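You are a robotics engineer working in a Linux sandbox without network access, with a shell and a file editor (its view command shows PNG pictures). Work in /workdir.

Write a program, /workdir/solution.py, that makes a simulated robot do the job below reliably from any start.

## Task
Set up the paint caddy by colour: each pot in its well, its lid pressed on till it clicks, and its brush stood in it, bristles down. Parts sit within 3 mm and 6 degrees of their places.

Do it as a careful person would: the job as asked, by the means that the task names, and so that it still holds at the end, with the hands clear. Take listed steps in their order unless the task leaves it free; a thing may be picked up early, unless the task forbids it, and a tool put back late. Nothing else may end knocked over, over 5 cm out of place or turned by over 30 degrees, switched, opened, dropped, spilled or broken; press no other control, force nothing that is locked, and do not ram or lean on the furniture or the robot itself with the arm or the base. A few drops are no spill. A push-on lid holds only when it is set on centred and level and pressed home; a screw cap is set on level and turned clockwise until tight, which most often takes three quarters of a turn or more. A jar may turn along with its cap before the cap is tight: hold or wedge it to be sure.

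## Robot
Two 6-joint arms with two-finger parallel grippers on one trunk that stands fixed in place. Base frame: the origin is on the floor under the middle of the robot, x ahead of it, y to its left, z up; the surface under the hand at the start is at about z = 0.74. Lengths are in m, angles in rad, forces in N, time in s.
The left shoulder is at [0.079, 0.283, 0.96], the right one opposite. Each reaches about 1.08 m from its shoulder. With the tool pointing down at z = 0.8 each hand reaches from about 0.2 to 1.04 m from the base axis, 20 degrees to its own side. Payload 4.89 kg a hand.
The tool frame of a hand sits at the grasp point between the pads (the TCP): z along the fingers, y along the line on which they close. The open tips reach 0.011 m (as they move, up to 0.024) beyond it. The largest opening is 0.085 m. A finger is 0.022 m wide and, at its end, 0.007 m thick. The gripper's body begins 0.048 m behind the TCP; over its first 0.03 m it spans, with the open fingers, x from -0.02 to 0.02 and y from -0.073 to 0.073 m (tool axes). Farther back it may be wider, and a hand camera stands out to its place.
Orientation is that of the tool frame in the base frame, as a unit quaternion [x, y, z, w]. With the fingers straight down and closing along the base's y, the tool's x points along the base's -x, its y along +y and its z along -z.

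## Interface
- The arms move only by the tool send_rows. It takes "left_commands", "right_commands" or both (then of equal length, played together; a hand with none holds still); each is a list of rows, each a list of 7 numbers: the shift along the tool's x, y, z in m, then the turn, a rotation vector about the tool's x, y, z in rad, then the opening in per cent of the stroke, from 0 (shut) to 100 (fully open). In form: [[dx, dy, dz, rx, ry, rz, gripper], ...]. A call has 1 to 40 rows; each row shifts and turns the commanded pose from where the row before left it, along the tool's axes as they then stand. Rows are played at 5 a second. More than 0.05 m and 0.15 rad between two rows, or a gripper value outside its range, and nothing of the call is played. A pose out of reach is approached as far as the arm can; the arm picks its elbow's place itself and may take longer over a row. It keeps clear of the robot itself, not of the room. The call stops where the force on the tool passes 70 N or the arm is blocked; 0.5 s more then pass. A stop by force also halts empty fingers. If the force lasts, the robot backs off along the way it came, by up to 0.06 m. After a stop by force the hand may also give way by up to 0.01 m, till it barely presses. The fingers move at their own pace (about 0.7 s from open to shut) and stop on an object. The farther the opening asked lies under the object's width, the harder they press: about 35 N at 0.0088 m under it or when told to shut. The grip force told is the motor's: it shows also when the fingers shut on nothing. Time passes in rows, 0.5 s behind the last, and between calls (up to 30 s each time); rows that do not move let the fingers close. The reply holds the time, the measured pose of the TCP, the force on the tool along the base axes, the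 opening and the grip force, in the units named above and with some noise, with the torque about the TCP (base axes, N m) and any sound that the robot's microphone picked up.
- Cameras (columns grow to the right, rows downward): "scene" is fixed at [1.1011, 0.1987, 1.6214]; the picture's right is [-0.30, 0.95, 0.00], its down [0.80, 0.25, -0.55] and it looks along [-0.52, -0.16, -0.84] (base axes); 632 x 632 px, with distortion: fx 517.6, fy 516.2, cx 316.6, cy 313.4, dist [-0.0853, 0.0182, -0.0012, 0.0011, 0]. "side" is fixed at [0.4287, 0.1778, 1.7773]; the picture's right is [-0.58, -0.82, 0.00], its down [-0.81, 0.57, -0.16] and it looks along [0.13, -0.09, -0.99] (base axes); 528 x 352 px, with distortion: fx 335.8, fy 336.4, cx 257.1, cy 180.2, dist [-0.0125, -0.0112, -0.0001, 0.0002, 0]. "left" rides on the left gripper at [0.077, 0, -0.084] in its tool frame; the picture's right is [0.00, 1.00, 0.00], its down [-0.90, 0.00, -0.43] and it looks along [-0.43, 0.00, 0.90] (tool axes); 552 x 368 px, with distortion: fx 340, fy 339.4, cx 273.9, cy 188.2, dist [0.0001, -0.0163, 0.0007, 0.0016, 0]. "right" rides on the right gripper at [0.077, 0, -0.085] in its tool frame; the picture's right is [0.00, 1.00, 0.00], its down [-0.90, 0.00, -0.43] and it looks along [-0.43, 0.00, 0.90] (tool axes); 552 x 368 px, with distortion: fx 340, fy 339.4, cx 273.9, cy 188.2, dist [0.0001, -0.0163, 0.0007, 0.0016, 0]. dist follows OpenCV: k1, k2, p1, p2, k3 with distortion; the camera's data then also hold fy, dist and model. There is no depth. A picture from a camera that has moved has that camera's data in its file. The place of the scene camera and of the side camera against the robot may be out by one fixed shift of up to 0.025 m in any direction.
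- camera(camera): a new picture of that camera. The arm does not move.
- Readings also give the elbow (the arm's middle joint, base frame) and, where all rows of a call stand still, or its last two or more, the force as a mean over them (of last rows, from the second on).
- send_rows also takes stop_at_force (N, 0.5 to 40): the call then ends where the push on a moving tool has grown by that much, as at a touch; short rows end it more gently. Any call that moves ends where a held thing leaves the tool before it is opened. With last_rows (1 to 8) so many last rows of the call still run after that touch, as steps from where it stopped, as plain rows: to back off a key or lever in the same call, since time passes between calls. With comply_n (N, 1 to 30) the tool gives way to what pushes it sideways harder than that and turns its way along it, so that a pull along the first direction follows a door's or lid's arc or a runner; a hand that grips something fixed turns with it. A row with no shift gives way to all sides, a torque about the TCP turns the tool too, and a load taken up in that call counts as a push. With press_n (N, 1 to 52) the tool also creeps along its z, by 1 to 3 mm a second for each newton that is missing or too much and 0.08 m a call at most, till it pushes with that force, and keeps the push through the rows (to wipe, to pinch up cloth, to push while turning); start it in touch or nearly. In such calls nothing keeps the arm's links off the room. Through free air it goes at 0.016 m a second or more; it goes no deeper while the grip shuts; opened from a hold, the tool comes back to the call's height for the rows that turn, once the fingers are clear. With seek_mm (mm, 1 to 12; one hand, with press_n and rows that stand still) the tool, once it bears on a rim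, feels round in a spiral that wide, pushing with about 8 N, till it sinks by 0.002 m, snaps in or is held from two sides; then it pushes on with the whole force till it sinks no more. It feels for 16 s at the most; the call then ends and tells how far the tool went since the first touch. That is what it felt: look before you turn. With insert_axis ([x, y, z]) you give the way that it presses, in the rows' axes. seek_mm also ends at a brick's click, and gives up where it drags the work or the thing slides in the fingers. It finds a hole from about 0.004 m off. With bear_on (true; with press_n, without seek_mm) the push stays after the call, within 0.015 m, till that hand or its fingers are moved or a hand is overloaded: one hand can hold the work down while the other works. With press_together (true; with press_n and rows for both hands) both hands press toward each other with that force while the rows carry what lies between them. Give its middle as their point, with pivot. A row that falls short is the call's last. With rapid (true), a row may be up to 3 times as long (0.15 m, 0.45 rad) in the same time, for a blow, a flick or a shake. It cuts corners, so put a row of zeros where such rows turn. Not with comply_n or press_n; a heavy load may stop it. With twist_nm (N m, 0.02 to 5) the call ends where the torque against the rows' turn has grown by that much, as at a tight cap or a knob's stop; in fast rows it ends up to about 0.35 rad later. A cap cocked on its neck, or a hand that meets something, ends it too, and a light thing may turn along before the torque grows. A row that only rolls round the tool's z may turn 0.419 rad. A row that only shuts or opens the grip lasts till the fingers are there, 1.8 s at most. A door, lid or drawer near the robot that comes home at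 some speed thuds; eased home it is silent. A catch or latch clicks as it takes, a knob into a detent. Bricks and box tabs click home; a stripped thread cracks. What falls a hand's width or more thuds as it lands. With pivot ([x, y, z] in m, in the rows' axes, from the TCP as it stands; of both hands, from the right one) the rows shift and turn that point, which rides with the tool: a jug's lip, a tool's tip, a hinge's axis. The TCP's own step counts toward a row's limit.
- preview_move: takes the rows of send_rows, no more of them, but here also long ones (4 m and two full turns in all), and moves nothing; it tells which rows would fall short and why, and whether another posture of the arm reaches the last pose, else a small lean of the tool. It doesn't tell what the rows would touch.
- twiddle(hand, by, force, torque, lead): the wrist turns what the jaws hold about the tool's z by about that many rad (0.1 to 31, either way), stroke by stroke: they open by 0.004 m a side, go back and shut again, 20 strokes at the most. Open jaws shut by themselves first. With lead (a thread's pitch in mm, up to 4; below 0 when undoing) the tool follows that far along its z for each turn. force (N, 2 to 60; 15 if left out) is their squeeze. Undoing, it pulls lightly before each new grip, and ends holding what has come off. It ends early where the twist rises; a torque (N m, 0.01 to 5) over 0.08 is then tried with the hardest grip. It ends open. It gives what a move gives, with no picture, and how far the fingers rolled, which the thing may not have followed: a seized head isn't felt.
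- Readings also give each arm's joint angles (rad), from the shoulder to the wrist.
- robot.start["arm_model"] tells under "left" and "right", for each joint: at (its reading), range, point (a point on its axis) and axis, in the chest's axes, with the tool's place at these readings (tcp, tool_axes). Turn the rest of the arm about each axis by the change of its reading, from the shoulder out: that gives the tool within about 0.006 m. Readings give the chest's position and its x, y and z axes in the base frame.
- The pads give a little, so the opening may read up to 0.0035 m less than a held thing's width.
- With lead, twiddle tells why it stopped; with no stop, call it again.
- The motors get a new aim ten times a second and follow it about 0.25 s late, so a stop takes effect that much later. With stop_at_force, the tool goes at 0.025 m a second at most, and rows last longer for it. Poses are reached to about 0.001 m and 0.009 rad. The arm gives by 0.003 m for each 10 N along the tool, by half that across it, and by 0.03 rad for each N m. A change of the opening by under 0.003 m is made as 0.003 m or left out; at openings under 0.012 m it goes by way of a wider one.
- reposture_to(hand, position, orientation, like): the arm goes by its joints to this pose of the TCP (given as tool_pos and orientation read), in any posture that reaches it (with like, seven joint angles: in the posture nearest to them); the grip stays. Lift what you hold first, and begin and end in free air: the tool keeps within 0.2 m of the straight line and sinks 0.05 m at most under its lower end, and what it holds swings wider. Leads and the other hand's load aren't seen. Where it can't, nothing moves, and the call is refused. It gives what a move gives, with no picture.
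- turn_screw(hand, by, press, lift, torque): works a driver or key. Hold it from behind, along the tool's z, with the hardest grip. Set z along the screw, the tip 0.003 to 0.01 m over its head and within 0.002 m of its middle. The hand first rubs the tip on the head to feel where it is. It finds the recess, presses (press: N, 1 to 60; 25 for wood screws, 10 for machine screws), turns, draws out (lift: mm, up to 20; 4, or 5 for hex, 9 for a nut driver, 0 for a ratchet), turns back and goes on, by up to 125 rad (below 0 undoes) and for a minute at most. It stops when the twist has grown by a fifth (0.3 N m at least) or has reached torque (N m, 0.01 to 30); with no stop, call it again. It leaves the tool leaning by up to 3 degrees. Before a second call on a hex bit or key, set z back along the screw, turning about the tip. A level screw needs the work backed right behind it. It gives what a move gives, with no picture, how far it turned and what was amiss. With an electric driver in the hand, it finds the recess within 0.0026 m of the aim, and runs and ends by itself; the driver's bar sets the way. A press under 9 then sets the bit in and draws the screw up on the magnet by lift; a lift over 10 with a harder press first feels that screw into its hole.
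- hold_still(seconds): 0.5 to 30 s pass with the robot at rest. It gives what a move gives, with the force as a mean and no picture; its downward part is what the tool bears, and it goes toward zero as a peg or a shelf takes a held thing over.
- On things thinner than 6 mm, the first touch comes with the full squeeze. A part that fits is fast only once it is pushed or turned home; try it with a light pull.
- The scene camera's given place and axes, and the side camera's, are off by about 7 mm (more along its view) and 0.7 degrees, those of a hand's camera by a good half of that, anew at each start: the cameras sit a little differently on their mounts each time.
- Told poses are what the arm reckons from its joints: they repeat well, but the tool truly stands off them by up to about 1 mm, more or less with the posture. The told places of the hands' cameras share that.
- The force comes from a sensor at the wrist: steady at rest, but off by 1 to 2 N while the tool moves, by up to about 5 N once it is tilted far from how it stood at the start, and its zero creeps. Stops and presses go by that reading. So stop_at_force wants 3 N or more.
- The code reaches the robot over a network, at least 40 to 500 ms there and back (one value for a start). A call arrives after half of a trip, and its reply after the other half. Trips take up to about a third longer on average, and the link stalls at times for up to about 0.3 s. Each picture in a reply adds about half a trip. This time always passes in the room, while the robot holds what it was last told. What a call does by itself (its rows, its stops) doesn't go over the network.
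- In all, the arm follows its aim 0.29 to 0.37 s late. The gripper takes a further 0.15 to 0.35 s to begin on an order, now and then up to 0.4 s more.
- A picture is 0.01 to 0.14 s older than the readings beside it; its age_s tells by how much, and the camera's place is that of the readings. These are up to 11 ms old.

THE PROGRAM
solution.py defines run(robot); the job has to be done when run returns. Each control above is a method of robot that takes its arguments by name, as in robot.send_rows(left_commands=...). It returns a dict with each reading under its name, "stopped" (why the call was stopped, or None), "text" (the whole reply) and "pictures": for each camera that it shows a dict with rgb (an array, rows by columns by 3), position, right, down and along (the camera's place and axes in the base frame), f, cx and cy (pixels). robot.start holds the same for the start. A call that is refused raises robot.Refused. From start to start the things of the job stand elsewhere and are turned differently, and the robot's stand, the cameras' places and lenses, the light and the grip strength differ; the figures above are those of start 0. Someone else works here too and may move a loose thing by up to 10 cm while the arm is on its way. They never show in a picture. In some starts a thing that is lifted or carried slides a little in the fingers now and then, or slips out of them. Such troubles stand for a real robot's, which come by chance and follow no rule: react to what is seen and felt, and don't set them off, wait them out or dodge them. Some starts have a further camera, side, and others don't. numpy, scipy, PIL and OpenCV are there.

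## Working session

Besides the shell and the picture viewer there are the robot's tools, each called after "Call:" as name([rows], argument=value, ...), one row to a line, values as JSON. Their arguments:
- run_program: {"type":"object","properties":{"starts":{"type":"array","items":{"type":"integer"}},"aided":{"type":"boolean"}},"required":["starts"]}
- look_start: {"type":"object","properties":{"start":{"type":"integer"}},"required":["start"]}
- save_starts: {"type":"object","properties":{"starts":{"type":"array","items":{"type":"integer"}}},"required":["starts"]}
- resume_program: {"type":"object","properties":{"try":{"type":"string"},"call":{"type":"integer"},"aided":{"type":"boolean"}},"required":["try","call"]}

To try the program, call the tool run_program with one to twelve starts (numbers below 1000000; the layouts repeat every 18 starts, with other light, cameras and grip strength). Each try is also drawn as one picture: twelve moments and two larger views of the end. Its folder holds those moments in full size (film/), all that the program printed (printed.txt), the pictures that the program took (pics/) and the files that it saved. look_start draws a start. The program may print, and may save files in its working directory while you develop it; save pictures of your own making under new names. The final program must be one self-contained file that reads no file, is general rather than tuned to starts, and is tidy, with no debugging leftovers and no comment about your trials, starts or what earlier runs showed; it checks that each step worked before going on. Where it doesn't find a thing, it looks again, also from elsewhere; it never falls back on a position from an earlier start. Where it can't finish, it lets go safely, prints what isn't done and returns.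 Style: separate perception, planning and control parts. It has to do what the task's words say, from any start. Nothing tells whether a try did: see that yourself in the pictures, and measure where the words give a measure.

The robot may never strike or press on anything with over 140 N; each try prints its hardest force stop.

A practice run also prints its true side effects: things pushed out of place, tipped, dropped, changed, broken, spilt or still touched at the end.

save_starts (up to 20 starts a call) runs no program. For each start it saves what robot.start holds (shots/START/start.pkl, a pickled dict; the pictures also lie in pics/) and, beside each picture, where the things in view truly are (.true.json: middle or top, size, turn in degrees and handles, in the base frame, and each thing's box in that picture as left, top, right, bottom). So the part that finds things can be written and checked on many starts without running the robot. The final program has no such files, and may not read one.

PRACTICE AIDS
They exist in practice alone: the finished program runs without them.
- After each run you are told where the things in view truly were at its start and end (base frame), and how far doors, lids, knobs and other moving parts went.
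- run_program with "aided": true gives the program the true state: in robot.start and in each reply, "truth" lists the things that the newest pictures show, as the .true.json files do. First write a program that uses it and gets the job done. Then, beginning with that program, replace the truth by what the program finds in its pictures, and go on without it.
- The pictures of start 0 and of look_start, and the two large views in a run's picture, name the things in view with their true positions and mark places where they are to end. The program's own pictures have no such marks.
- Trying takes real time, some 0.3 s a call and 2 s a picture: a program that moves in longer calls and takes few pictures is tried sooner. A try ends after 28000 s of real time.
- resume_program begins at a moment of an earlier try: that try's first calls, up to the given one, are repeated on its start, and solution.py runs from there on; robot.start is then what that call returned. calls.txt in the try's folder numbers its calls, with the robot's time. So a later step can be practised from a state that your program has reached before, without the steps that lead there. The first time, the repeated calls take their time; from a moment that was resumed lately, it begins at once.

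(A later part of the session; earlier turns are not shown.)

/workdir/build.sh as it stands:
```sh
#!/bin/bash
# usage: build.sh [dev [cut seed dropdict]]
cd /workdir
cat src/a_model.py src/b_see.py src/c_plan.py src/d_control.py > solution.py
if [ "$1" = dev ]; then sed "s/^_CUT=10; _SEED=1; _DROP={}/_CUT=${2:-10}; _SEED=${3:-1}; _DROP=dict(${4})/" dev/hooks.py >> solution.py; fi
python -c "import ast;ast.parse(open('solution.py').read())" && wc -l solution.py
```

```bash
cd /workdir; sed -n 500,975p src/b_see.py; sed -n 338,374p src/d_control.py
```

```text
def handle_end(view, brush):
    """The line of sight to where a held brush's handle ends, or None.

    There its colour first gets weaker: beyond, the shiny ferrule may mirror the same colour.
    """
    start, closing = brush.at(0.095), view.tool.axes[:, 1]
    onward = unit(np.cross(start - view.eye, closing))
    onward *= np.sign(dot(onward, -brush.axis))
    line = start + np.arange(400)[:, None] * 0.5 * view.pixel_size(start) * onward
    band = line[:, None] + np.outer(np.linspace(-0.0012, 0.0012, 5), closing)
    rgb = np.median(view.rgb_at(band), axis=1)
    strength = dot(tint(rgb), unit(tint(PAINT[brush.colour])))
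    falls = strength[8:-16] < 0.8 * strength[:-24]
    first = falls.argmax()
    if not falls[first] or nearest_colour(rgb[first]) != brush.colour:
        return None
    steepest = np.argmax(strength[first:first + 12] - strength[first + 4:first + 16])
    return unit(line[first + 2 + steepest] - view.eye)


def sharpness(view, edges):
    """For each pose, the share of its edges at which the picture changes abruptly."""
    pixel = view.pixel_size(edges.points)[..., None] * edges.across
    samples = [view.rgb_at(edges.points + count * pixel) for count in (-4.5, -1.5, 1.5, 4.5)]
    inner, middle, outer = norm(np.diff(samples, axis=0))
    sharp = np.clip((middle - (inner + outer) / 2) / 0.06, 0, 1)
    return np.sum(sharp * edges.valid, axis=1) / np.maximum(edges.valid.sum(axis=1), 10)


def purity(view, points, colour):
    """How purely the picture shows a colour at these points, however dark it is: up to 1."""
    paint = tint(unit(np.array(PAINT[colour])))
    return np.clip(2 * dot(tint(unit(view.rgb_at(points))), paint) / dot(paint, paint), 0, 1)


def find_held_brush(view, expected):
    """A held brush as the two ends of its handle show it, or None."""
    sight = handle_end(view, expected)
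    if sight is None or not hold_shows(expected, view.tool):
        return None
    closing = view.tool.axes[:, 1]
    options = grid((-0.005, 0, 0.005), np.arange(-0.003, 0.0031, 0.0006),
                   np.arange(-0.016, 0.0301, 0.0005), np.arange(-0.6, 0.601, 0.01))
    feet, axes = poses_in_grip(view, expected, options)
    near_side = unit(np.cross(axes, np.cross(view.eye - feet, axes)))
    radius, height = BRUSH.profile[0]
    ends = feet + height * axes + radius * near_side
    fitting = np.abs(dot(ends - view.eye, np.cross(sight, closing))) < 0.0004
    if not fitting.any():
        return None
    options, feet, axes, near_side = (rows[fitting] for rows in (options, feet, axes, near_side))
    score = sharpness(view, seam_edges(BRUSH, feet, axes, view.eye, 48))
    under_top = feet + 0.137 * axes + 0.007 * near_side
    under_top = under_top[:, None] + np.outer((-0.003, 0.003), closing)
    best = np.argmax(score + 0.3 * purity(view, under_top, expected.colour).mean(axis=1)
                     - 0.3 * np.tanh(norm(options * (200, 50, 30, 10))))
    if score[best] < 0.6:
        return None
    brush = replace(expected, foot=feet[best], axis=axes[best])
    return fit_part([view], brush, IN_GRIP, view.tool.axes, (3, 2.5)).part


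def find_held(view, expected):
    """The part between the pads, which may have slid or pivoted there, or None."""
    shape, tool = expected.shape, view.tool
    if shape is BRUSH:
        return find_held_brush(view, expected)
    options = grid(np.arange(-0.012, 0.013, 0.002), [0], np.arange(-0.012, 0.025, 0.002),
                   np.arange(-0.6, 0.61, 0.1))
    feet, axes = poses_in_grip(view, expected, options)
    score = likeness(view, shape, expected.colour, feet, axes)
    best = np.argmax(score - norm(options * (6, 0, 3, 0.15)))
    kept, moved = (fit_part([view], start, IN_GRIP, tool.axes, (8, 6, 4, 4, 2.5, 2.5))
                   for start in (expected, replace(expected, foot=feet[best], axis=axes[best])))
    free = moved if moved.score > kept.score + 0.05 else kept
    if angle_between(free.part.axis, expected.axis) < (0.045 if shape is POT else 0.07):
        foot = free.part.at(shape.grip_height) - shape.grip_height * expected.axis
        free = fit_part([view], replace(expected, foot=foot), SLIDING, tool.axes, (2.5, 2.5))
    return free.part if free.score > 0.9 else None


# ---- parts that have fallen -----------------------------------------------------------------

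def colour_clouds(views, colour, places):
    """Clumps of those places that the views agree on showing in a colour, the clearest first."""
    votes = np.zeros(len(places))
    for view in views:
        labels = view.labels_at(places)
        votes += np.where(labels == COLOURS.index(colour), 1.0, -1.5 * (labels != HIDDEN))
    places, votes = places[votes >= 2], votes[votes >= 2]
    clouds = []
    while len(places) and len(clouds) < 3:
        best = places[votes == votes.max()]
        near = norm(places - best[np.argmin(norm(best - np.median(best, axis=0)))]) < 0.075
        cloud = places[near & (votes >= 0.5 * votes.max())]
        if len(cloud) >= 10:
            clouds.append(cloud)
        places, votes = places[~near], votes[~near]
    return clouds


def guess_pose(views, shape, colour, cloud, freedom, mouths, count=600):
    """The likeliest pose of a part that fills a cloud; freedom masks the way its axis may point."""
    random = np.random.default_rng(0)
    heart_height = 0.1 if shape is BRUSH else shape.height / 2
    hearts = cloud.mean(axis=0) + random.normal(0, 0.004, (count, 3))
    hearts[:, 2] = random.uniform(cloud[:, 2].min(), cloud[:, 2].mean() + 0.005, count)
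    axes = unit(random.normal(size=(count, 3)))
    if shape is BRUSH:
        along = np.linalg.svd(cloud - cloud.mean(axis=0), full_matrices=False)[2][0]
        axes = unit(0.3 * axes + np.sign(axes[:, :1]) * along)
    for slack in shape.radius * np.array([0.4, 0.3, 0.25, 0.2, 0.15, 0.1, 0.1]):
        axes = unit(axes * freedom)
        feet = hearts - heart_height * axes
        score = sum(likeness(view, shape, colour, feet, axes, max(slack, 0.0025), mouths)
                    for view in views)
        best = np.argsort(-score)[:count // 15]
        part = Part(shape, colour, feet[best[0]], axes[best[0]])
        parents = random.choice(best, count)
        hearts = hearts[parents] + random.normal(0, 0.3 * max(slack, 0.004), (count, 3))
        axes = axes[parents] + random.normal(0, 12 * slack, (count, 3))
    return part


def guess_poses(views, shape, colour, cloud):
    """Poses that a part in a cloud may have: standing, lying or leaning, either way round."""
    searches = [((0, 0, 1), False), ((1, 1, 0), False), ((1, 1, 1), False), ((1, 1, 1), True)]
    parts = [guess_pose(views, shape, colour, cloud, *search) for search in searches]
    low, high = shape.profile[0][1], shape.profile[-1][1]
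    return parts + [replace(part, foot=part.at(low + high), axis=-part.axis) for part in parts]


def doubt(views, sighting):
    """How much speaks against a sighting: rims that don't show, a pot's mouth that isn't dark."""
    part = sighting.part
    brightness = [mouth_darkness(view, part) for view in views if part.shape is POT
                  and dot(unit(view.eye - part.at(POT.height)), part.axis) > 0.12]
    return sighting.mouth_missing + np.interp(np.mean(brightness or 0), (0.4, 0.7), (0, 1))


def locate(views, guesses):
    """The sighting that the views bear out best, starting from some guessed poses, or None."""
    sightings = [fit_part(views, guess, ANY_POSE, reaches=(8, 6, 4, 2.5, 2.5)) for guess in guesses]
    best = max(sightings, key=lambda sighting: sighting.score - doubt(views, sighting))
    return best if best.outline > 0.4 + 0.6 * max(best.mouth_missing - 0.2, 0) else None


def find_in_lid(views, goal):
    """A brush that stands through its lid's hole, or None. Its lean takes several views to tell."""
    brush = goal
    if len(views) > 1:
        axes = unit(UP + np.vstack([0 * UP, 0.1 * circle(6), 0.2 * circle(12)]))
        feet = goal.at(HOLE_HEIGHT) - HOLE_HEIGHT * axes
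        sighting = locate(views, [Part(*goal.key, foot, axis) for foot, axis in zip(feet, axes)])
        if sighting and sighting.part.matches(goal, 0.009, 0.3):
            brush = sighting.part
    return brush if shows_handle(views, brush) else None


# ---- the caddy ------------------------------------------------------------------------------

def ring_maps(view, z, cell=0.003):
    """For each colour, how much each place at height z looks like the middle of its ring."""
    xs, ys = np.arange(0.3, 1.15, cell), np.arange(-0.6, 0.6, cell)
    places = grid(xs, ys, [z]).reshape(len(xs), len(ys), 3)
    labels = view.labels_at(places)
    offsets = np.arange(-15, 16) * cell
    radius = np.hypot(*np.meshgrid(offsets, offsets))

    def share(label, low, high):
        band = ((radius > low) & (radius < high)).astype(np.float32)
        return cv2.filter2D((labels == label).astype(np.float32), -1, band / band.sum())

    wood = share(WOOD, RING_RADIUS + 0.002, RING_RADIUS + 0.008)
    return places, {colour: wood * share(index, RING_RADIUS - 0.007, RING_RADIUS - 0.001)
                    for index, colour in enumerate(COLOURS)}


def find_wells(views, z):
    """The middle of each colour's ring, where one shows clearly."""
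    wells, best = {}, dict.fromkeys(COLOURS, 0.5)
    for view in views:
        places, maps = ring_maps(view, z)
        for colour, scores in maps.items():
            if scores.max() > best[colour]:
                best[colour] = scores.max()
                wells[colour] = places.reshape(-1, 3)[scores.argmax()]
    return wells


def fit_ring(view, centre, colour):
    """The exact middle of a ring that lies near centre, or None."""
    for reach in (8, 4, 2.5):
        edges = ring_edges(centre, view.eye)
        points, across, distance, _ = trace(view, edges, colour, reach, "ring")
        size = view.pixel_size(points)
        step, left = robust_step(across[:, :2] / size[:, None], distance / size, (0.01, 0.01),
                                 np.zeros(2), 0.4 * reach)
        centre = centre + np.r_[step, 0]
    return centre if np.sum(np.abs(left) < 1.5) > 28 else None


def move_rigidly(wells, seen):
    """All wells shifted, and if need be turned, with the ones seen; None if those disagree."""
    old, new = (np.array([source[colour] for colour in seen]) for source in (wells, seen))
    a, b = level(old - old.mean(axis=0)), level(new - new.mean(axis=0))
    turned = norm(a - b).max() > 0.002
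    turn = turn_by(turned * np.arctan2(np.cross(a, b)[:, 2].sum(), dot(a, b).sum()) * UP)
    if norm(a @ turn.T - b).max() > 0.004:
        return None
    shift = level(new.mean(axis=0) - turn @ old.mean(axis=0))
    return {colour: turn @ well + shift for colour, well in wells.items()}


def calibrate(views, wells):
    """Fit a hand camera's mount and the wells together to the rings, seen from several sides.

    Gives the mount, the wells, and for each view the share of the rings' edges that it confirms.
    """
    spread = np.r_[[0.008] * 3, [0.008] * 3, 0.005, [0.02] * 10, 0.0003]
    values = np.zeros(len(spread))
    for reach in (14, 10, 6, 4, 2.5, 2.5):
        rows, misfits, origins, in_view = [], [], [], np.zeros(len(views))
        for number, view in enumerate(views):
            view.remount(values[:6])
            for index, colour in enumerate(COLOURS):
                own = slice(7 + 2 * index, 9 + 2 * index)
                centre = wells[colour] + np.r_[values[own], values[6]]
                edges = ring_edges(centre, view.eye, RING_RADIUS + values[-1])
                points, across, distance, count = trace(view, edges, colour, reach, "ring")
                row = np.zeros((len(points), len(spread)))
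                row[:, :3] = -across @ view.axes
                row[:, 3:6] = -np.cross(points - view.eye, across) @ view.axes
                row[:, 6], row[:, own] = across[:, 2], across[:, :2]
                row[:, -1] = dot(across, points - centre) / RING_RADIUS
                size = view.pixel_size(points)
                rows.append(row / size[:, None])
                misfits.append(distance / size)
                origins += [number] * len(points)
                in_view[number] += count
        step, left = robust_step(np.vstack(rows), np.concatenate(misfits), spread, values,
                                 0.4 * reach)
        values += step
    confirmed = np.bincount(np.array(origins, int)[np.abs(left) < 1], minlength=len(views))
    fitted = {colour: wells[colour] + np.r_[values[7 + 2 * index:9 + 2 * index], values[6]]
              for index, colour in enumerate(COLOURS)}
    return values[:6], fitted, confirmed / np.maximum(in_view, 60)


# ---- the instruction card -------------------------------------------------------------------

def triangulate_marks(first, second):
    """Places of the distinct marks that two pictures share."""
    sift = cv2.SIFT_create(contrastThreshold=0.02)
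    features = [sift.detectAndCompute((view.rgb.mean(axis=2) * 170).clip(0, 255).astype(np.uint8),
                                      (view.labels != HIDDEN).astype(np.uint8))
                for view in (first, second)]
    (marks_a, codes_a), (marks_b, codes_b) = features
    if min(len(marks_a), len(marks_b)) < 2:
        return np.zeros((0, 3))
    pairs = [best for best, other in cv2.BFMatcher().knnMatch(codes_a, codes_b, k=2)
             if best.distance < 0.8 * other.distance]
    if not pairs:
        return np.zeros((0, 3))
    a = first.rays([marks_a[pair.queryIdx].pt for pair in pairs])
    b = second.rays([marks_b[pair.trainIdx].pt for pair in pairs])
    base, normal = second.eye - first.eye, np.cross(a, b)
    range_a = dot(np.cross(base, b), normal) / (dot(normal, normal) + 1e-12)
    meet = (np.abs(dot(base, unit(normal))) < 0.003) & (range_a > 0.12) & (range_a < 1.0)
    return (first.eye + a * range_a[:, None])[meet]


def find_card(marks):
    """A box whose face is the largest steep one that looks toward the robot, or None."""
    x, y, z = marks.T
    marks = marks[(x < 1.4) & (np.abs(y) < 0.65) & (z > TABLE_Z + 0.02)]
    if len(marks) < 12:
        return None
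    a, b, c = marks[np.random.default_rng(0).integers(len(marks), size=(3, 2000))]
    normals = unit(np.cross(b - a, c - a))
    normals *= -np.sign(normals[:, :1])
    on_face = np.abs(marks @ normals.T - dot(a, normals)) < 0.007
    steep = (normals[:, 0] < -0.6) & (normals[:, 2] > -0.1)
    face = marks[on_face[:, np.argmax(on_face.sum(axis=0) * steep)]]
    if len(face) < 12:
        return None
    normal = np.linalg.svd(face - face.mean(axis=0), full_matrices=False)[2][2]
    normal *= -np.sign(normal[0])
    across = unit(np.cross(UP, normal))
    axes = np.column_stack([across, np.cross(normal, across), normal])
    low, high = np.percentile(face @ axes, (1, 99), axis=0)
    front = face.mean(axis=0) @ normal + 0.003
    low, high = np.r_[low[:2] - (0.025, 0.1), front - 0.2], np.r_[high[:2] + (0.025, 0.1), front]
    return Solid(axes @ (low + high) / 2, axes, tuple((high - low) / 2))


# ---- what stands where ----------------------------------------------------------------------

def rest_height(shape):
    return TABLE_Z + RACK_FLOOR * (shape is BRUSH)


class Scene:
    """What is known of the things on the table.

    A part is loose (upright on the table or in the rack), astray (in any other pose), placed,
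    missing (to be sought again), or none of these: then it is held, or has not been seen yet.
    """

    def __init__(self):
        self.loose, self.astray, self.missing, self.placed = {}, {}, {}, set()
        self.wells, self.clicked = {}, set()
        self.failed_grips = []
        self.rack = self.card = None
        self.front = 0.6    # the table reaches at least this near to the robot

    @property
    def caddy(self):
        return block_round(np.array(list(self.wells.values())), CADDY_HALF_SIZE, CADDY_HEIGHT)

    def goal(self, shape, colour):
        return Part(shape, colour, level(self.wells[colour]) + (TABLE_Z + shape.seat) * UP)

    def top_shape(self, colour):
        """The uppermost part that is in place in a well, or None."""
        return next((shape for shape in STACK[::-1] if (shape, colour) in self.placed), None)

    def fixtures(self):
        caddy = self.caddy if len(self.wells) == len(COLOURS) else None
        return [solid for solid in (caddy, self.rack, self.card) if solid]

    def parts(self, without=None):
        parts = [*self.loose.values(), *self.astray.values(), *(self.goal(*k) for k in self.placed)]
        return [part for part in parts if part.key != without]

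    def solids(self, without=None):
        parts = [*self.parts(without), *self.missing.values()]
        return [part.solid for part in parts] + self.fixtures()

    def knows(self, key):
        return any(part.key == key for part in self.parts())

    def forget(self, key):
        for parts in (self.loose, self.astray, self.missing):
            parts.pop(key, None)
        self.placed.discard(key)

    def lose(self, part):
        """File a part as missing. Till it is found, the arms keep clear of where it may be."""
        self.forget(part.key)
        fall = max(part.lowest - TABLE_Z - part.shape.seat, 0)
        self.missing[part.key] = replace(part, foot=part.foot - fall * UP)

    def note(self, part):
        """File a part by the pose in which it was seen. A lid is placed only if it has clicked."""
        standing = Part(*part.key, level(part.middle) + rest_height(part.shape) * UP)
        self.forget(part.key)
        fast = part.shape is not LID or part.colour in self.clicked
        if fast and part.sits_at(self.goal(*part.key)):
            self.placed.add(part.key)
        elif part.matches(standing, 0.003, 0.1):
            self.loose[part.key] = standing
        else:
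            self.astray[part.key] = part

    def note_click(self, lid):
        self.clicked.add(lid.colour)
        self.note(lid)

    def isolate(self, views, key):
        """The views with the card, the rings and all other known parts hidden."""
        known = self.parts(key) + [Part(RING, colour, well) for colour, well in self.wells.items()]
        return [view.ignoring(known, self.card, key[1]) for view in views]

    def unexplained(self, views, key, places):
        """Clumps of the places that show in a part's colour though nothing known is there."""
        for solid in self.fixtures():
            places = places[solid.distance(places) > 0]
        return colour_clouds(self.isolate(views, key), key[1], places)

    def find_roughly(self, views, key):
        """Places where a part may be, in whatever pose."""
        places = grid(np.arange(0.3, 1.15, 0.006), np.arange(-0.7, 0.7, 0.006),
                      TABLE_Z + np.arange(0.005, 0.12, 0.006))
        return [cloud.mean(axis=0) for cloud in self.unexplained(views, key, places)]

    def find_exactly(self, views, key, near):
        """The pose of a part that several close views show near a place, or None."""
        goal = self.goal(*key)
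        in_place = norm(level(goal.foot - near)) < 0.06 and self.find_in_place(views, goal)
        if in_place:
            return in_place
        span = np.arange(-0.1, 0.1, 0.003)
        places = grid(near[0] + span, near[1] + span, TABLE_Z + np.arange(0.002, 0.15, 0.003))
        isolated = self.isolate(views, key)
        for cloud in self.unexplained(views, key, places):
            if norm(level(cloud.mean(axis=0) - near)) < 0.06:
                sighting = locate(isolated, guess_poses(isolated, *key, cloud))
                if sighting:
                    return sighting.part
        return None

    def find_loose(self, views, shape, colour, near=None):
        """A part that stands on the table or in the rack, where most views agree on it, or None."""
        z = rest_height(shape)
        taken = [solid for solid in self.fixtures() if shape is not BRUSH or solid is not self.rack]
        found = [sighting for view in views
                 for sighting in find_upright(view, shape, colour, z, near)
                 if all(solid.distance(sighting.part.at(0.01)) > 0 for solid in taken)]
        if not found:
            return None
        feet = np.array([level(sighting.part.at(shape.grip_height)) + z * UP for sighting in found])
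        weights = np.array([sighting.score ** 4 for sighting in found])
        support = (norm(feet[:, None] - feet) < 0.02) * weights
        group = support[np.argmax(support.sum(axis=1))]
        return Part(shape, colour, group @ feet / group.sum())

    def note_loose(self, views, keys, anywhere=False):
        """Update these loose parts; gives the keys of the ones that were seen."""
        seen = set()
        for key in keys:
            near = None if anywhere or key not in self.loose else self.loose[key].foot
            part = self.find_loose(views, *key, near)
            if part:
                self.loose[key] = part
                seen.add(key)
        racked = [self.loose[key].foot for key in seen if key[0] is BRUSH]
        if len(racked) == len(COLOURS):
            self.rack = block_round(np.array(racked), RACK_HALF_SIZE, RACK_HEIGHT)
        return seen

    def note_layout(self, views):
        """Find the caddy, the loose parts, the rack and the card in a survey."""
        self.wells.update(find_wells(views, TABLE_Z + CADDY_HEIGHT))
        self.note_loose(views, [key for key in ALL_KEYS if key[0] is BRUSH])
        if self.card is None:
            marks = np.vstack([triangulate_marks(*pair) for pair in zip(views, views[1:])])
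            for solid in self.solids():
                marks = marks[solid.distance(marks) > 0.015]
            self.card = find_card(marks)
        self.note_loose(views, ALL_KEYS, anywhere=True)
        self.front = min([part.foot[0] for part in self.parts()], default=self.front)

    def find_in_place(self, views, goal):
        """A part as the views show it standing at its goal, or None."""
        if goal.shape is BRUSH:
            return find_in_lid(self.isolate(views, goal.key), goal)
        spread, shift = (STANDING, 0.005) if len(views) == 1 else (ANY_POSE, 0.007)
        sighting = fit_part(views, goal, spread, reaches=(8, 8, 6, 4, 2.5, 2.5))
        return goal if sighting.part.matches(goal, shift, 0.1) and sighting.mouth > 0.55 else None

    def note_caddy(self, view):
        """Follow the caddy by its empty rings, pots and lids; gives the middles that were seen."""
        rings = find_wells([view], TABLE_Z + CADDY_HEIGHT)
        seen = {}
        for colour, well in self.wells.items():
            shape = self.top_shape(colour)
            if shape is None:
                seen[colour] = fit_ring(view, rings.get(colour, well), colour)
            elif shape in (POT, LID):
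                found = find_upright(view, shape, colour, TABLE_Z + shape.seat, well, stacked=True)
                seen[colour] = found[0].part.foot if found else None
        seen = {colour: middle for colour, middle in seen.items() if middle is not None}
        subsets = [seen] + [{c: seen[c] for c in seen if c != odd} for odd in seen if len(seen) > 2]
        for subset in filter(None, subsets):
            moved = move_rigidly(self.wells, subset)
            if moved:
                self.wells = moved
                return subset
        return {}
            pose = plan_delivery(hand.arm, hand.pose, hand.held, goal, solids)
            pose = pose.shifted(entry.foot - goal.foot)
            points = points_round(entry.foot, RING_RADIUS + 0.004 * (shape is POT))
            viewpoint = plan_viewpoint(hand.arm, view, pose, (0.03, 0.045, 0.06, 0.09), points,
                                       hand.width, entry, solids)
            hand.travel(viewpoint, solids)
            view = hand.look_at_held()
            seen = scene.note_caddy(view)
            if colour not in seen:
                self.find_caddy(hand)
            elif norm(level(seen[colour] - goal.foot)) < 0.012 and hand.held.tilt < 0.1:
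                return replace(goal, foot=level(seen[colour]) + goal.foot[2] * UP)
        raise Trouble(f"the place of the {hand.held} can't be made out")

    def find_caddy(self, hand):
        """Look for the caddy from higher up."""
        scene = self.scene
        for pose in survey_poses(hand.arm, 1)[::-1]:
            hand.travel(pose, scene.solids())
            if len(scene.note_caddy(hand.look_at_held())) > 1:
                return

    def line_up(self, hand, goal):
        """Come down in steps till the part hangs just over its place; gives the final pose."""
        depth = ENTRY_DEPTH[goal.shape]
        seated = delivery_pose(hand.pose, hand.held, goal)
        hand.travel(seated.shifted((depth + 0.03) * UP), self.scene.solids())
        hand.move(seated.shifted((depth + 0.014) * UP), stop_at_force=5)
        for _ in range(3):
            for height in (0.009, 0.004):
                hand.move(seated.shifted((depth + height) * UP), stop_at_force=5)
            if norm(level(hand.held.foot - goal.foot)) < (0.001 if goal.shape is BRUSH else 0.0006):
                break
        return seated

    def insert(self, hand):
        """Lower a pot or a brush till it stands; where it catches, look again and try anew."""
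```

```bash
cd /workdir; ./build.sh; awk 'length>100' solution.py; grep -n -i "truth\|open(\|pickle\|debug\|TODO" solution.py; tail -8 solution.py; md5sum solution.py
```

```text
2143 solution.py
                   if (shape, colour) not in self.scene.placed]
        print("Not done: " + ", ".join(missing) + "." if missing else "The caddy is set up.")


def run(robot):
    job = Job(robot)
    job.attempt(job.do)
    job.finish()
4d64664ade845b1f1accf3afcc3feec1  solution.py
```

Call:
run_program(starts=[108,109,110,111,112,113,114,115,116])

```text
start 108: the program ran to its end; ended at 1151 s after 625 calls; force stops 0; side effects: none; picture: runs/026_start108/film.png
truly, at the start (base frame, m): paint caddy middle [0.61, 0.0, 0.753], turned -90.0 degrees; red paint pot middle [0.549, 0.217, 0.767], turned -107.0 degrees; red chubby brush middle [0.745, -0.291, 0.817], turned -95.0 degrees; yellow paint pot middle [0.748, 0.211, 0.767], turned -67.0 degrees; yellow chubby brush middle [0.755, -0.159, 0.817], turned -95.0 degrees; blue paint pot middle [0.489, -0.19, 0.767], turned -159.0 degrees; blue chubby brush middle [0.748, -0.247, 0.817], turned -95.0 degrees; orange paint pot middle [0.671, 0.26, 0.767], turned -9.0 degrees; orange chubby brush middle [0.741, -0.334, 0.817], turned -95.0 degrees; green paint pot middle [0.579, 0.368, 0.767], turned 83.0 degrees; green chubby brush middle [0.752, -0.203, 0.817], turned -95.0 degrees; red funnel lid middle [0.574, -0.325, 0.751], turned -125.0 degrees; yellow funnel lid middle [0.59, -0.213, 0.751], turned 164.0 degrees; blue funnel lid middle [0.743, 0.116, 0.751], turned -13.0 degrees; orange funnel lid middle [0.472, -0.332, 0.751], turned 6.0 degrees; green funnel lid middle [0.466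, 0.29, 0.751], turned -84.0 degrees
truly, at the end (base frame, m): paint caddy middle [0.61, 0.0, 0.753], turned -90.0 degrees; red paint pot middle [0.647, 0.088, 0.773], turned -115.0 degrees; red chubby brush middle [0.647, 0.087, 0.821], turned -147.0 degrees; yellow paint pot middle [0.647, -0.001, 0.773], turned -81.0 degrees; yellow chubby brush middle [0.646, -0.001, 0.821], turned -154.0 degrees; blue paint pot middle [0.648, -0.088, 0.773], turned -159.0 degrees; blue chubby brush middle [0.646, -0.088, 0.821], turned -162.0 degrees; orange paint pot middle [0.573, 0.044, 0.773], turned -32.0 degrees; orange chubby brush middle [0.573, 0.044, 0.821], turned -56.0 degrees; green paint pot middle [0.572, -0.045, 0.773], turned 50.0 degrees; green chubby brush middle [0.57, -0.045, 0.821], turned -80.0 degrees; red funnel lid middle [0.647, 0.088, 0.804], turned 10.0 degrees; yellow funnel lid middle [0.647, -0.001, 0.804], turned -174.0 degrees; blue funnel lid middle [0.648, -0.088, 0.804], turned -36.0 degrees; orange funnel lid middle [0.573, 0.044, 0.804], turned 42.0 degrees; green funnel lid middle [0.572, -0.045, 0.804], turned -114.0 degrees
Setback: the green pot is no longer between the fingers.
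Setback: the red lid has slipped out of the fingers.
The caddy is set up.

start 109: the program ran to its end; ended at 897 s after 568 calls; force stops 0; side effects: none; picture: runs/026_start109/film.png
truly, at the start (base frame, m): paint caddy middle [0.651, 0.043, 0.753], turned -80.0 degrees; red paint pot middle [0.516, 0.308, 0.767], turned 176.0 degrees; red chubby brush middle [0.781, -0.319, 0.817], turned -77.0 degrees; yellow paint pot middle [0.71, 0.476, 0.767], turned 8.0 degrees; yellow chubby brush middle [0.751, -0.19, 0.817], turned -77.0 degrees; blue paint pot middle [0.504, 0.051, 0.767], turned 80.0 degrees; blue chubby brush middle [0.771, -0.276, 0.817], turned -77.0 degrees; orange paint pot middle [0.624, 0.25, 0.767], turned 6.0 degrees; orange chubby brush middle [0.791, -0.362, 0.817], turned -77.0 degrees; green paint pot middle [0.61, 0.334, 0.767], turned -88.0 degrees; green chubby brush middle [0.761, -0.233, 0.817], turned -77.0 degrees; red funnel lid middle [0.66, -0.186, 0.751], turned 38.0 degrees; yellow funnel lid middle [0.478, -0.094, 0.751], turned 166.0 degrees; blue funnel lid middle [0.758, 0.319, 0.751], turned -74.0 degrees; orange funnel lid middle [0.543, -0.215, 0.751], turned 86.0 degrees; green funnel lid middle [0.543, 0.465, 0.751], turned 118.0 degrees
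truly, at the end (base frame, m): paint caddy middle [0.652, 0.043, 0.753], turned -80.0 degrees; red paint pot middle [0.673, 0.138, 0.773], turned 157.0 degrees; red chubby brush middle [0.673, 0.138, 0.821], turned 63.0 degrees; yellow paint pot middle [0.688, 0.049, 0.773], turned -34.0 degrees; yellow chubby brush middle [0.689, 0.049, 0.821], turned 13.0 degrees; blue paint pot middle [0.704, -0.037, 0.773], turned 80.0 degrees; blue chubby brush middle [0.703, -0.037, 0.821], turned 20.0 degrees; orange paint pot middle [0.607, 0.08, 0.773], turned -9.0 degrees; orange chubby brush middle [0.608, 0.08, 0.821], turned -40.0 degrees; green paint pot middle [0.623, -0.007, 0.773], turned -73.0 degrees; green chubby brush middle [0.622, -0.007, 0.821], turned -62.0 degrees; red funnel lid middle [0.673, 0.138, 0.804], turned 36.0 degrees; yellow funnel lid middle [0.688, 0.049, 0.804], turned -179.0 degrees; blue funnel lid middle [0.704, -0.037, 0.804], turned -97.0 degrees; orange funnel lid middle [0.607, 0.08, 0.804], turned 109.0 degrees; green funnel lid middle [0.623, -0.007, 0.804], turned 73.0 degrees
Setback: the yellow pot has slipped out of the fingers.
The caddy is set up.

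start 110: the program ran to its end; ended at 756 s after 517 calls; force stops 0; side effects: none; picture: runs/026_start110/film.png
truly, at the start (base frame, m): paint caddy middle [0.761, 0.019, 0.753], turned -6.0 degrees; red paint pot middle [0.619, 0.188, 0.767], turned -62.0 degrees; red chubby brush middle [0.942, -0.352, 0.817], turned -87.0 degrees; yellow paint pot middle [0.86, 0.357, 0.767], turned -11.0 degrees; yellow chubby brush middle [0.935, -0.22, 0.817], turned -87.0 degrees; blue paint pot middle [0.679, -0.246, 0.767], turned 171.0 degrees; blue chubby brush middle [0.94, -0.308, 0.817], turned -87.0 degrees; orange paint pot middle [0.831, 0.238, 0.767], turned -86.0 degrees; orange chubby brush middle [0.944, -0.396, 0.817], turned -87.0 degrees; green paint pot middle [0.761, 0.277, 0.767], turned 97.0 degrees; green chubby brush middle [0.937, -0.264, 0.817], turned -87.0 degrees; red funnel lid middle [0.777, -0.261, 0.751], turned 86.0 degrees; yellow funnel lid middle [0.837, -0.183, 0.751], turned 177.0 degrees; blue funnel lid middle [0.92, 0.26, 0.751], turned 94.0 degrees; orange funnel lid middle [0.65, -0.38, 0.751], turned 132.0 degrees; green funnel lid middle [0.62, 0.288, 0.751], turned -22.0 degrees
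truly, at the end (base frame, m): paint caddy middle [0.761, 0.019, 0.753], turned -6.0 degrees; red paint pot middle [0.678, 0.066, 0.773], turned -78.0 degrees; red chubby brush middle [0.677, 0.066, 0.821], turned -42.0 degrees; yellow paint pot middle [0.766, 0.055, 0.773], turned -34.0 degrees; yellow chubby brush middle [0.767, 0.055, 0.821], turned -72.0 degrees; blue paint pot middle [0.853, 0.045, 0.773], turned -168.0 degrees; blue chubby brush middle [0.853, 0.044, 0.821], turned -132.0 degrees; orange paint pot middle [0.714, -0.013, 0.773], turned -109.0 degrees; orange chubby brush middle [0.713, -0.014, 0.821], turned -124.0 degrees; green paint pot middle [0.801, -0.025, 0.773], turned 90.0 degrees; green chubby brush middle [0.8, -0.026, 0.821], turned -133.0 degrees; red funnel lid middle [0.678, 0.066, 0.804], turned 132.0 degrees; yellow funnel lid middle [0.766, 0.055, 0.804], turned 169.0 degrees; blue funnel lid middle [0.853, 0.045, 0.804], turned 86.0 degrees; orange funnel lid middle [0.714, -0.013, 0.804], turned 162.0 degrees; green funnel lid middle [0.801, -0.025, 0.804], turned -36.0 degrees
The caddy is set up.

start 111: the program ran to its end; ended at 808 s after 505 calls; force stops 0; side effects: none; picture: runs/026_start111/film.png
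truly, at the start (base frame, m): paint caddy middle [0.667, -0.066, 0.753], turned -170.0 degrees; red paint pot middle [0.533, 0.086, 0.767], turned -142.0 degrees; red chubby brush middle [0.897, -0.353, 0.817], turned -71.0 degrees; yellow paint pot middle [0.757, 0.292, 0.767], turned -39.0 degrees; yellow chubby brush middle [0.854, -0.228, 0.817], turned -71.0 degrees; blue paint pot middle [0.51, -0.24, 0.767], turned -74.0 degrees; blue chubby brush middle [0.882, -0.312, 0.817], turned -71.0 degrees; orange paint pot middle [0.63, 0.159, 0.767], turned 21.0 degrees; orange chubby brush middle [0.911, -0.395, 0.817], turned -71.0 degrees; green paint pot middle [0.735, 0.199, 0.767], turned -173.0 degrees; green chubby brush middle [0.868, -0.27, 0.817], turned -71.0 degrees; red funnel lid middle [0.696, -0.427, 0.751], turned 52.0 degrees; yellow funnel lid middle [0.755, -0.274, 0.751], turned 136.0 degrees; blue funnel lid middle [0.748, 0.096, 0.751], turned -175.0 degrees; orange funnel lid middle [0.606, -0.36, 0.751], turned -13.0 degrees; green funnel lid middle [0.543, 0.194, 0.751], turned 146.0 degrees
truly, at the end (base frame, m): paint caddy middle [0.667, -0.066, 0.753], turned -170.0 degrees; red paint pot middle [0.76, -0.087, 0.773], turned -150.0 degrees; red chubby brush middle [0.761, -0.088, 0.821], turned 19.0 degrees; yellow paint pot middle [0.673, -0.103, 0.773], turned -99.0 degrees; yellow chubby brush middle [0.673, -0.104, 0.821], turned 11.0 degrees; blue paint pot middle [0.587, -0.117, 0.773], turned -66.0 degrees; blue chubby brush middle [0.586, -0.117, 0.821], turned -56.0 degrees; orange paint pot middle [0.704, -0.02, 0.773], turned 12.0 degrees; orange chubby brush middle [0.704, -0.02, 0.821], turned -41.0 degrees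; green paint pot middle [0.617, -0.037, 0.773], turned 165.0 degrees; green chubby brush middle [0.617, -0.037, 0.821], turned 19.0 degrees; red funnel lid middle [0.76, -0.087, 0.805], turned 82.0 degrees; yellow funnel lid middle [0.673, -0.103, 0.804], turned 151.0 degrees; blue funnel lid middle [0.587, -0.117, 0.804], turned -167.0 degrees; orange funnel lid middle [0.704, -0.02, 0.804], turned 10.0 degrees; green funnel lid middle [0.617, -0.037, 0.804], turned 123.0 degrees
The caddy is set up.

start 112: the program ran to its end; ended at 773 s after 544 calls; force stops 0; side effects: none; picture: runs/026_start112/film.png
truly, at the start (base frame, m): paint caddy middle [0.582, 0.133, 0.753], turned -78.0 degrees; red paint pot middle [0.522, 0.386, 0.767], turned -173.0 degrees; red chubby brush middle [0.752, -0.265, 0.817], turned -84.0 degrees; yellow paint pot middle [0.77, 0.465, 0.767], turned 96.0 degrees; yellow chubby brush middle [0.737, -0.134, 0.817], turned -84.0 degrees; blue paint pot middle [0.517, -0.082, 0.767], turned 108.0 degrees; blue chubby brush middle [0.747, -0.222, 0.817], turned -84.0 degrees; orange paint pot middle [0.6, 0.329, 0.767], turned 160.0 degrees; orange chubby brush middle [0.757, -0.309, 0.817], turned -84.0 degrees; green paint pot middle [0.613, 0.422, 0.767], turned -113.0 degrees; green chubby brush middle [0.742, -0.178, 0.817], turned -84.0 degrees; red funnel lid middle [0.625, -0.198, 0.751], turned -127.0 degrees; yellow funnel lid middle [0.633, -0.075, 0.751], turned -93.0 degrees; blue funnel lid middle [0.799, 0.261, 0.751], turned 106.0 degrees; orange funnel lid middle [0.475, -0.224, 0.751], turned 120.0 degrees; green funnel lid middle [0.442, 0.375, 0.751], turned -86.0 degrees
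truly, at the end (base frame, m): paint caddy middle [0.582, 0.133, 0.753], turned -78.0 degrees; red paint pot middle [0.599, 0.226, 0.773], turned 173.0 degrees; red chubby brush middle [0.598, 0.225, 0.821], turned 44.0 degrees; yellow paint pot middle [0.619, 0.14, 0.773], turned 69.0 degrees; yellow chubby brush middle [0.619, 0.139, 0.821], turned -144.0 degrees; blue paint pot middle [0.638, 0.055, 0.773], turned 130.0 degrees; blue chubby brush middle [0.637, 0.054, 0.821], turned 28.0 degrees; orange paint pot middle [0.536, 0.168, 0.773], turned -148.0 degrees; orange chubby brush middle [0.536, 0.167, 0.821], turned -39.0 degrees; green paint pot middle [0.555, 0.083, 0.773], turned -168.0 degrees; green chubby brush middle [0.555, 0.082, 0.821], turned -61.0 degrees; red funnel lid middle [0.599, 0.226, 0.804], turned -97.0 degrees; yellow funnel lid middle [0.619, 0.14, 0.804], turned -84.0 degrees; blue funnel lid middle [0.638, 0.055, 0.804], turned 83.0 degrees; orange funnel lid middle [0.536, 0.168, 0.804], turned 151.0 degrees; green funnel lid middle [0.555, 0.083, 0.804], turned -123.0 degrees
Setback: the yellow pot is no longer between the fingers.
The caddy is set up.

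start 113: the program ran to its end; ended at 842 s after 543 calls; force stops 0; side effects: none; picture: runs/026_start113/film.png
truly, at the start (base frame, m): paint caddy middle [0.655, -0.039, 0.753], turned 83.0 degrees; red paint pot middle [0.642, 0.161, 0.767], turned -101.0 degrees; red chubby brush middle [0.875, -0.393, 0.817], turned -79.0 degrees; yellow paint pot middle [0.757, 0.309, 0.767], turned 127.0 degrees; yellow chubby brush middle [0.85, -0.263, 0.817], turned -79.0 degrees; blue paint pot middle [0.607, -0.264, 0.767], turned 106.0 degrees; blue chubby brush middle [0.867, -0.35, 0.817], turned -79.0 degrees; orange paint pot middle [0.746, 0.186, 0.767], turned -101.0 degrees; orange chubby brush middle [0.884, -0.436, 0.817], turned -79.0 degrees; green paint pot middle [0.582, 0.348, 0.767], turned -99.0 degrees; green chubby brush middle [0.859, -0.307, 0.817], turned -79.0 degrees; red funnel lid middle [0.755, -0.402, 0.751], turned 17.0 degrees; yellow funnel lid middle [0.727, -0.238, 0.751], turned -114.0 degrees; blue funnel lid middle [0.839, 0.189, 0.751], turned -48.0 degrees; orange funnel lid middle [0.581, -0.361, 0.751], turned 92.0 degrees; green funnel lid middle [0.551, 0.165, 0.751], turned 5.0 degrees
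truly, at the end (base frame, m): paint caddy middle [0.655, -0.039, 0.753], turned 83.0 degrees; red paint pot middle [0.607, -0.122, 0.773], turned 170.0 degrees; red chubby brush middle [0.607, -0.123, 0.821], turned -57.0 degrees; yellow paint pot middle [0.619, -0.035, 0.773], turned 96.0 degrees; yellow chubby brush middle [0.618, -0.036, 0.821], turned -56.0 degrees; blue paint pot middle [0.631, 0.053, 0.773], turned 135.0 degrees; blue chubby brush middle [0.631, 0.053, 0.821], turned 26.0 degrees; orange paint pot middle [0.688, -0.088, 0.773], turned -123.0 degrees; orange chubby brush middle [0.687, -0.089, 0.821], turned 11.0 degrees; green paint pot middle [0.7, 0.0, 0.773], turned -129.0 degrees; green chubby brush middle [0.7, -0.001, 0.821], turned 18.0 degrees; red funnel lid middle [0.607, -0.122, 0.804], turned 47.0 degrees; yellow funnel lid middle [0.619, -0.035, 0.804], turned -46.0 degrees; blue funnel lid middle [0.631, 0.053, 0.804], turned -63.0 degrees; orange funnel lid middle [0.688, -0.088, 0.804], turned 115.0 degrees; green funnel lid middle [0.7, 0.0, 0.804], turned -2.0 degrees
Setback: the red lid is no longer between the fingers.
The caddy is set up.

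start 114: the program ran to its end; ended at 960 s after 527 calls; force stops 0; side effects: none; picture: runs/026_start114/film.png
truly, at the start (base frame, m): paint caddy middle [0.72, 0.035, 0.753], turned -93.0 degrees; red paint pot middle [0.572, 0.228, 0.767], turned 48.0 degrees; red chubby brush middle [0.85, -0.313, 0.817], turned -118.0 degrees; yellow paint pot middle [0.799, 0.361, 0.767], turned -71.0 degrees; yellow chubby brush middle [0.912, -0.196, 0.817], turned -118.0 degrees; blue paint pot middle [0.559, -0.078, 0.767], turned 21.0 degrees; blue chubby brush middle [0.871, -0.274, 0.817], turned -118.0 degrees; orange paint pot middle [0.67, 0.265, 0.767], turned -10.0 degrees; orange chubby brush middle [0.83, -0.352, 0.817], turned -118.0 degrees; green paint pot middle [0.561, 0.321, 0.767], turned -53.0 degrees; green chubby brush middle [0.891, -0.235, 0.817], turned -118.0 degrees; red funnel lid middle [0.726, -0.273, 0.751], turned 160.0 degrees; yellow funnel lid middle [0.685, -0.181, 0.751], turned 29.0 degrees; blue funnel lid middle [0.771, 0.264, 0.751], turned 67.0 degrees; orange funnel lid middle [0.625, -0.297, 0.751], turned -118.0 degrees; green funnel lid middle [0.627, 0.465, 0.751], turned -34.0 degrees
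truly, at the end (base frame, m): paint caddy middle [0.721, 0.035, 0.753], turned -93.0 degrees; red paint pot middle [0.763, 0.121, 0.773], turned 70.0 degrees; red chubby brush middle [0.762, 0.121, 0.821], turned -148.0 degrees; yellow paint pot middle [0.758, 0.033, 0.773], turned -100.0 degrees; yellow chubby brush middle [0.759, 0.033, 0.821], turned -140.0 degrees; blue paint pot middle [0.754, -0.055, 0.773], turned 29.0 degrees; blue chubby brush middle [0.753, -0.056, 0.821], turned -155.0 degrees; orange paint pot middle [0.686, 0.081, 0.773], turned -24.0 degrees; orange chubby brush middle [0.687, 0.08, 0.821], turned -80.0 degrees; green paint pot middle [0.681, -0.008, 0.773], turned -83.0 degrees; green chubby brush middle [0.68, -0.009, 0.821], turned -95.0 degrees; red funnel lid middle [0.763, 0.121, 0.804], turned -141.0 degrees; yellow funnel lid middle [0.758, 0.033, 0.804], turned 36.0 degrees; blue funnel lid middle [0.754, -0.055, 0.804], turned 44.0 degrees; orange funnel lid middle [0.686, 0.081, 0.804], turned -85.0 degrees; green funnel lid middle [0.681, -0.008, 0.805], turned -79.0 degrees
Setback: the yellow brush is no longer between the fingers.
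The caddy is set up.

start 115: the program ran to its end; ended at 795 s after 530 calls; force stops 0; side effects: none; picture: runs/026_start115/film.png
truly, at the start (base frame, m): paint caddy middle [0.617, 0.048, 0.753], turned -6.0 degrees; red paint pot middle [0.458, 0.235, 0.767], turned 61.0 degrees; red chubby brush middle [0.815, -0.331, 0.817], turned -85.0 degrees; yellow paint pot middle [0.718, 0.326, 0.767], turned 64.0 degrees; yellow chubby brush middle [0.805, -0.2, 0.817], turned -85.0 degrees; blue paint pot middle [0.502, -0.127, 0.767], turned -40.0 degrees; blue chubby brush middle [0.812, -0.287, 0.817], turned -85.0 degrees; orange paint pot middle [0.587, 0.202, 0.767], turned 166.0 degrees; orange chubby brush middle [0.819, -0.375, 0.817], turned -85.0 degrees; green paint pot middle [0.594, 0.301, 0.767], turned -161.0 degrees; green chubby brush middle [0.808, -0.243, 0.817], turned -85.0 degrees; red funnel lid middle [0.697, -0.249, 0.751], turned -2.0 degrees; yellow funnel lid middle [0.652, -0.113, 0.751], turned -173.0 degrees; blue funnel lid middle [0.693, 0.198, 0.751], turned -133.0 degrees; orange funnel lid middle [0.591, -0.251, 0.751], turned -153.0 degrees; green funnel lid middle [0.582, 0.397, 0.751], turned 119.0 degrees
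truly, at the end (base frame, m): paint caddy middle [0.617, 0.048, 0.753], turned -6.0 degrees; red paint pot middle [0.533, 0.094, 0.773], turned 47.0 degrees; red chubby brush middle [0.533, 0.094, 0.821], turned -48.0 degrees; yellow paint pot middle [0.621, 0.085, 0.773], turned 41.0 degrees; yellow chubby brush middle [0.62, 0.084, 0.821], turned -63.0 degrees; blue paint pot middle [0.709, 0.074, 0.773], turned -17.0 degrees; blue chubby brush middle [0.71, 0.073, 0.821], turned 27.0 degrees; orange paint pot middle [0.569, 0.016, 0.773], turned 158.0 degrees; orange chubby brush middle [0.569, 0.017, 0.821], turned -138.0 degrees; green paint pot middle [0.657, 0.004, 0.773], turned 168.0 degrees; green chubby brush middle [0.656, 0.004, 0.821], turned 19.0 degrees; red funnel lid middle [0.533, 0.094, 0.804], turned 50.0 degrees; yellow funnel lid middle [0.621, 0.085, 0.804], turned -151.0 degrees; blue funnel lid middle [0.709, 0.074, 0.804], turned -142.0 degrees; orange funnel lid middle [0.569, 0.016, 0.804], turned -122.0 degrees; green funnel lid middle [0.657, 0.004, 0.804], turned 96.0 degrees
Setback: the blue lid sits cocked on its pot.
Setback: the orange lid sits cocked on its pot.
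The caddy is set up.

start 116: the program ran to its end; ended at 1031 s after 606 calls; force stops 0; side effects: none; picture: runs/026_start116/film.png
truly, at the start (base frame, m): paint caddy middle [0.682, 0.143, 0.753], turned 180.0 degrees; red paint pot middle [0.472, 0.139, 0.767], turned 20.0 degrees; red chubby brush middle [0.762, -0.165, 0.817], turned -88.0 degrees; yellow paint pot middle [0.756, 0.419, 0.767], turned -40.0 degrees; yellow chubby brush middle [0.758, -0.033, 0.817], turned -88.0 degrees; blue paint pot middle [0.552, -0.092, 0.767], turned -13.0 degrees; blue chubby brush middle [0.761, -0.121, 0.817], turned -88.0 degrees; orange paint pot middle [0.558, 0.323, 0.767], turned -35.0 degrees; orange chubby brush middle [0.763, -0.209, 0.817], turned -88.0 degrees; green paint pot middle [0.642, 0.34, 0.767], turned -102.0 degrees; green chubby brush middle [0.759, -0.077, 0.817], turned -88.0 degrees; red funnel lid middle [0.674, -0.201, 0.751], turned 145.0 degrees; yellow funnel lid middle [0.658, -0.071, 0.751], turned -153.0 degrees; blue funnel lid middle [0.752, 0.329, 0.751], turned 3.0 degrees; orange funnel lid middle [0.528, -0.187, 0.751], turned -52.0 degrees; green funnel lid middle [0.504, 0.409, 0.751], turned -162.0 degrees
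truly, at the end (base frame, m): paint caddy middle [0.683, 0.144, 0.753], turned 180.0 degrees; red paint pot middle [0.771, 0.107, 0.773], turned 28.0 degrees; red chubby brush middle [0.772, 0.106, 0.821], turned -149.0 degrees; yellow paint pot middle [0.683, 0.107, 0.773], turned -93.0 degrees; yellow chubby brush middle [0.683, 0.106, 0.821], turned -148.0 degrees; blue paint pot middle [0.595, 0.108, 0.773], turned 9.0 degrees; blue chubby brush middle [0.595, 0.108, 0.821], turned -66.0 degrees; orange paint pot middle [0.727, 0.181, 0.773], turned -41.0 degrees; orange chubby brush middle [0.726, 0.18, 0.821], turned 106.0 degrees; green paint pot middle [0.639, 0.182, 0.773], turned -117.0 degrees; green chubby brush middle [0.64, 0.183, 0.821], turned 148.0 degrees; red funnel lid middle [0.771, 0.107, 0.804], turned 154.0 degrees; yellow funnel lid middle [0.683, 0.107, 0.804], turned -130.0 degrees; blue funnel lid middle [0.595, 0.108, 0.804], turned -5.0 degrees; orange funnel lid middle [0.727, 0.181, 0.804], turned -19.0 degrees; green funnel lid middle [0.64, 0.182, 0.805], turned -175.0 degrees
Setback: the orange brush has slipped out of the fingers.
Setback: the green brush has slipped out of the fingers.
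Setback: the green brush has slipped out of the fingers.
The caddy is set up.
```

```bash
cd /workdir; ls runs/026_start116 ; cat runs/026_start114/printed.txt; head -5 runs/026_start114/calls.txt | cut -c1-200
```

```text
calls.txt
film
film.png
pics
printed.txt
solution.py
Setback: the yellow brush is no longer between the fingers.
The caddy is set up.
1 1.6 s send_rows
2 3.0 s send_rows
3 5.2 s send_rows
4 7.8 s send_rows
5 9.0 s send_rows
```

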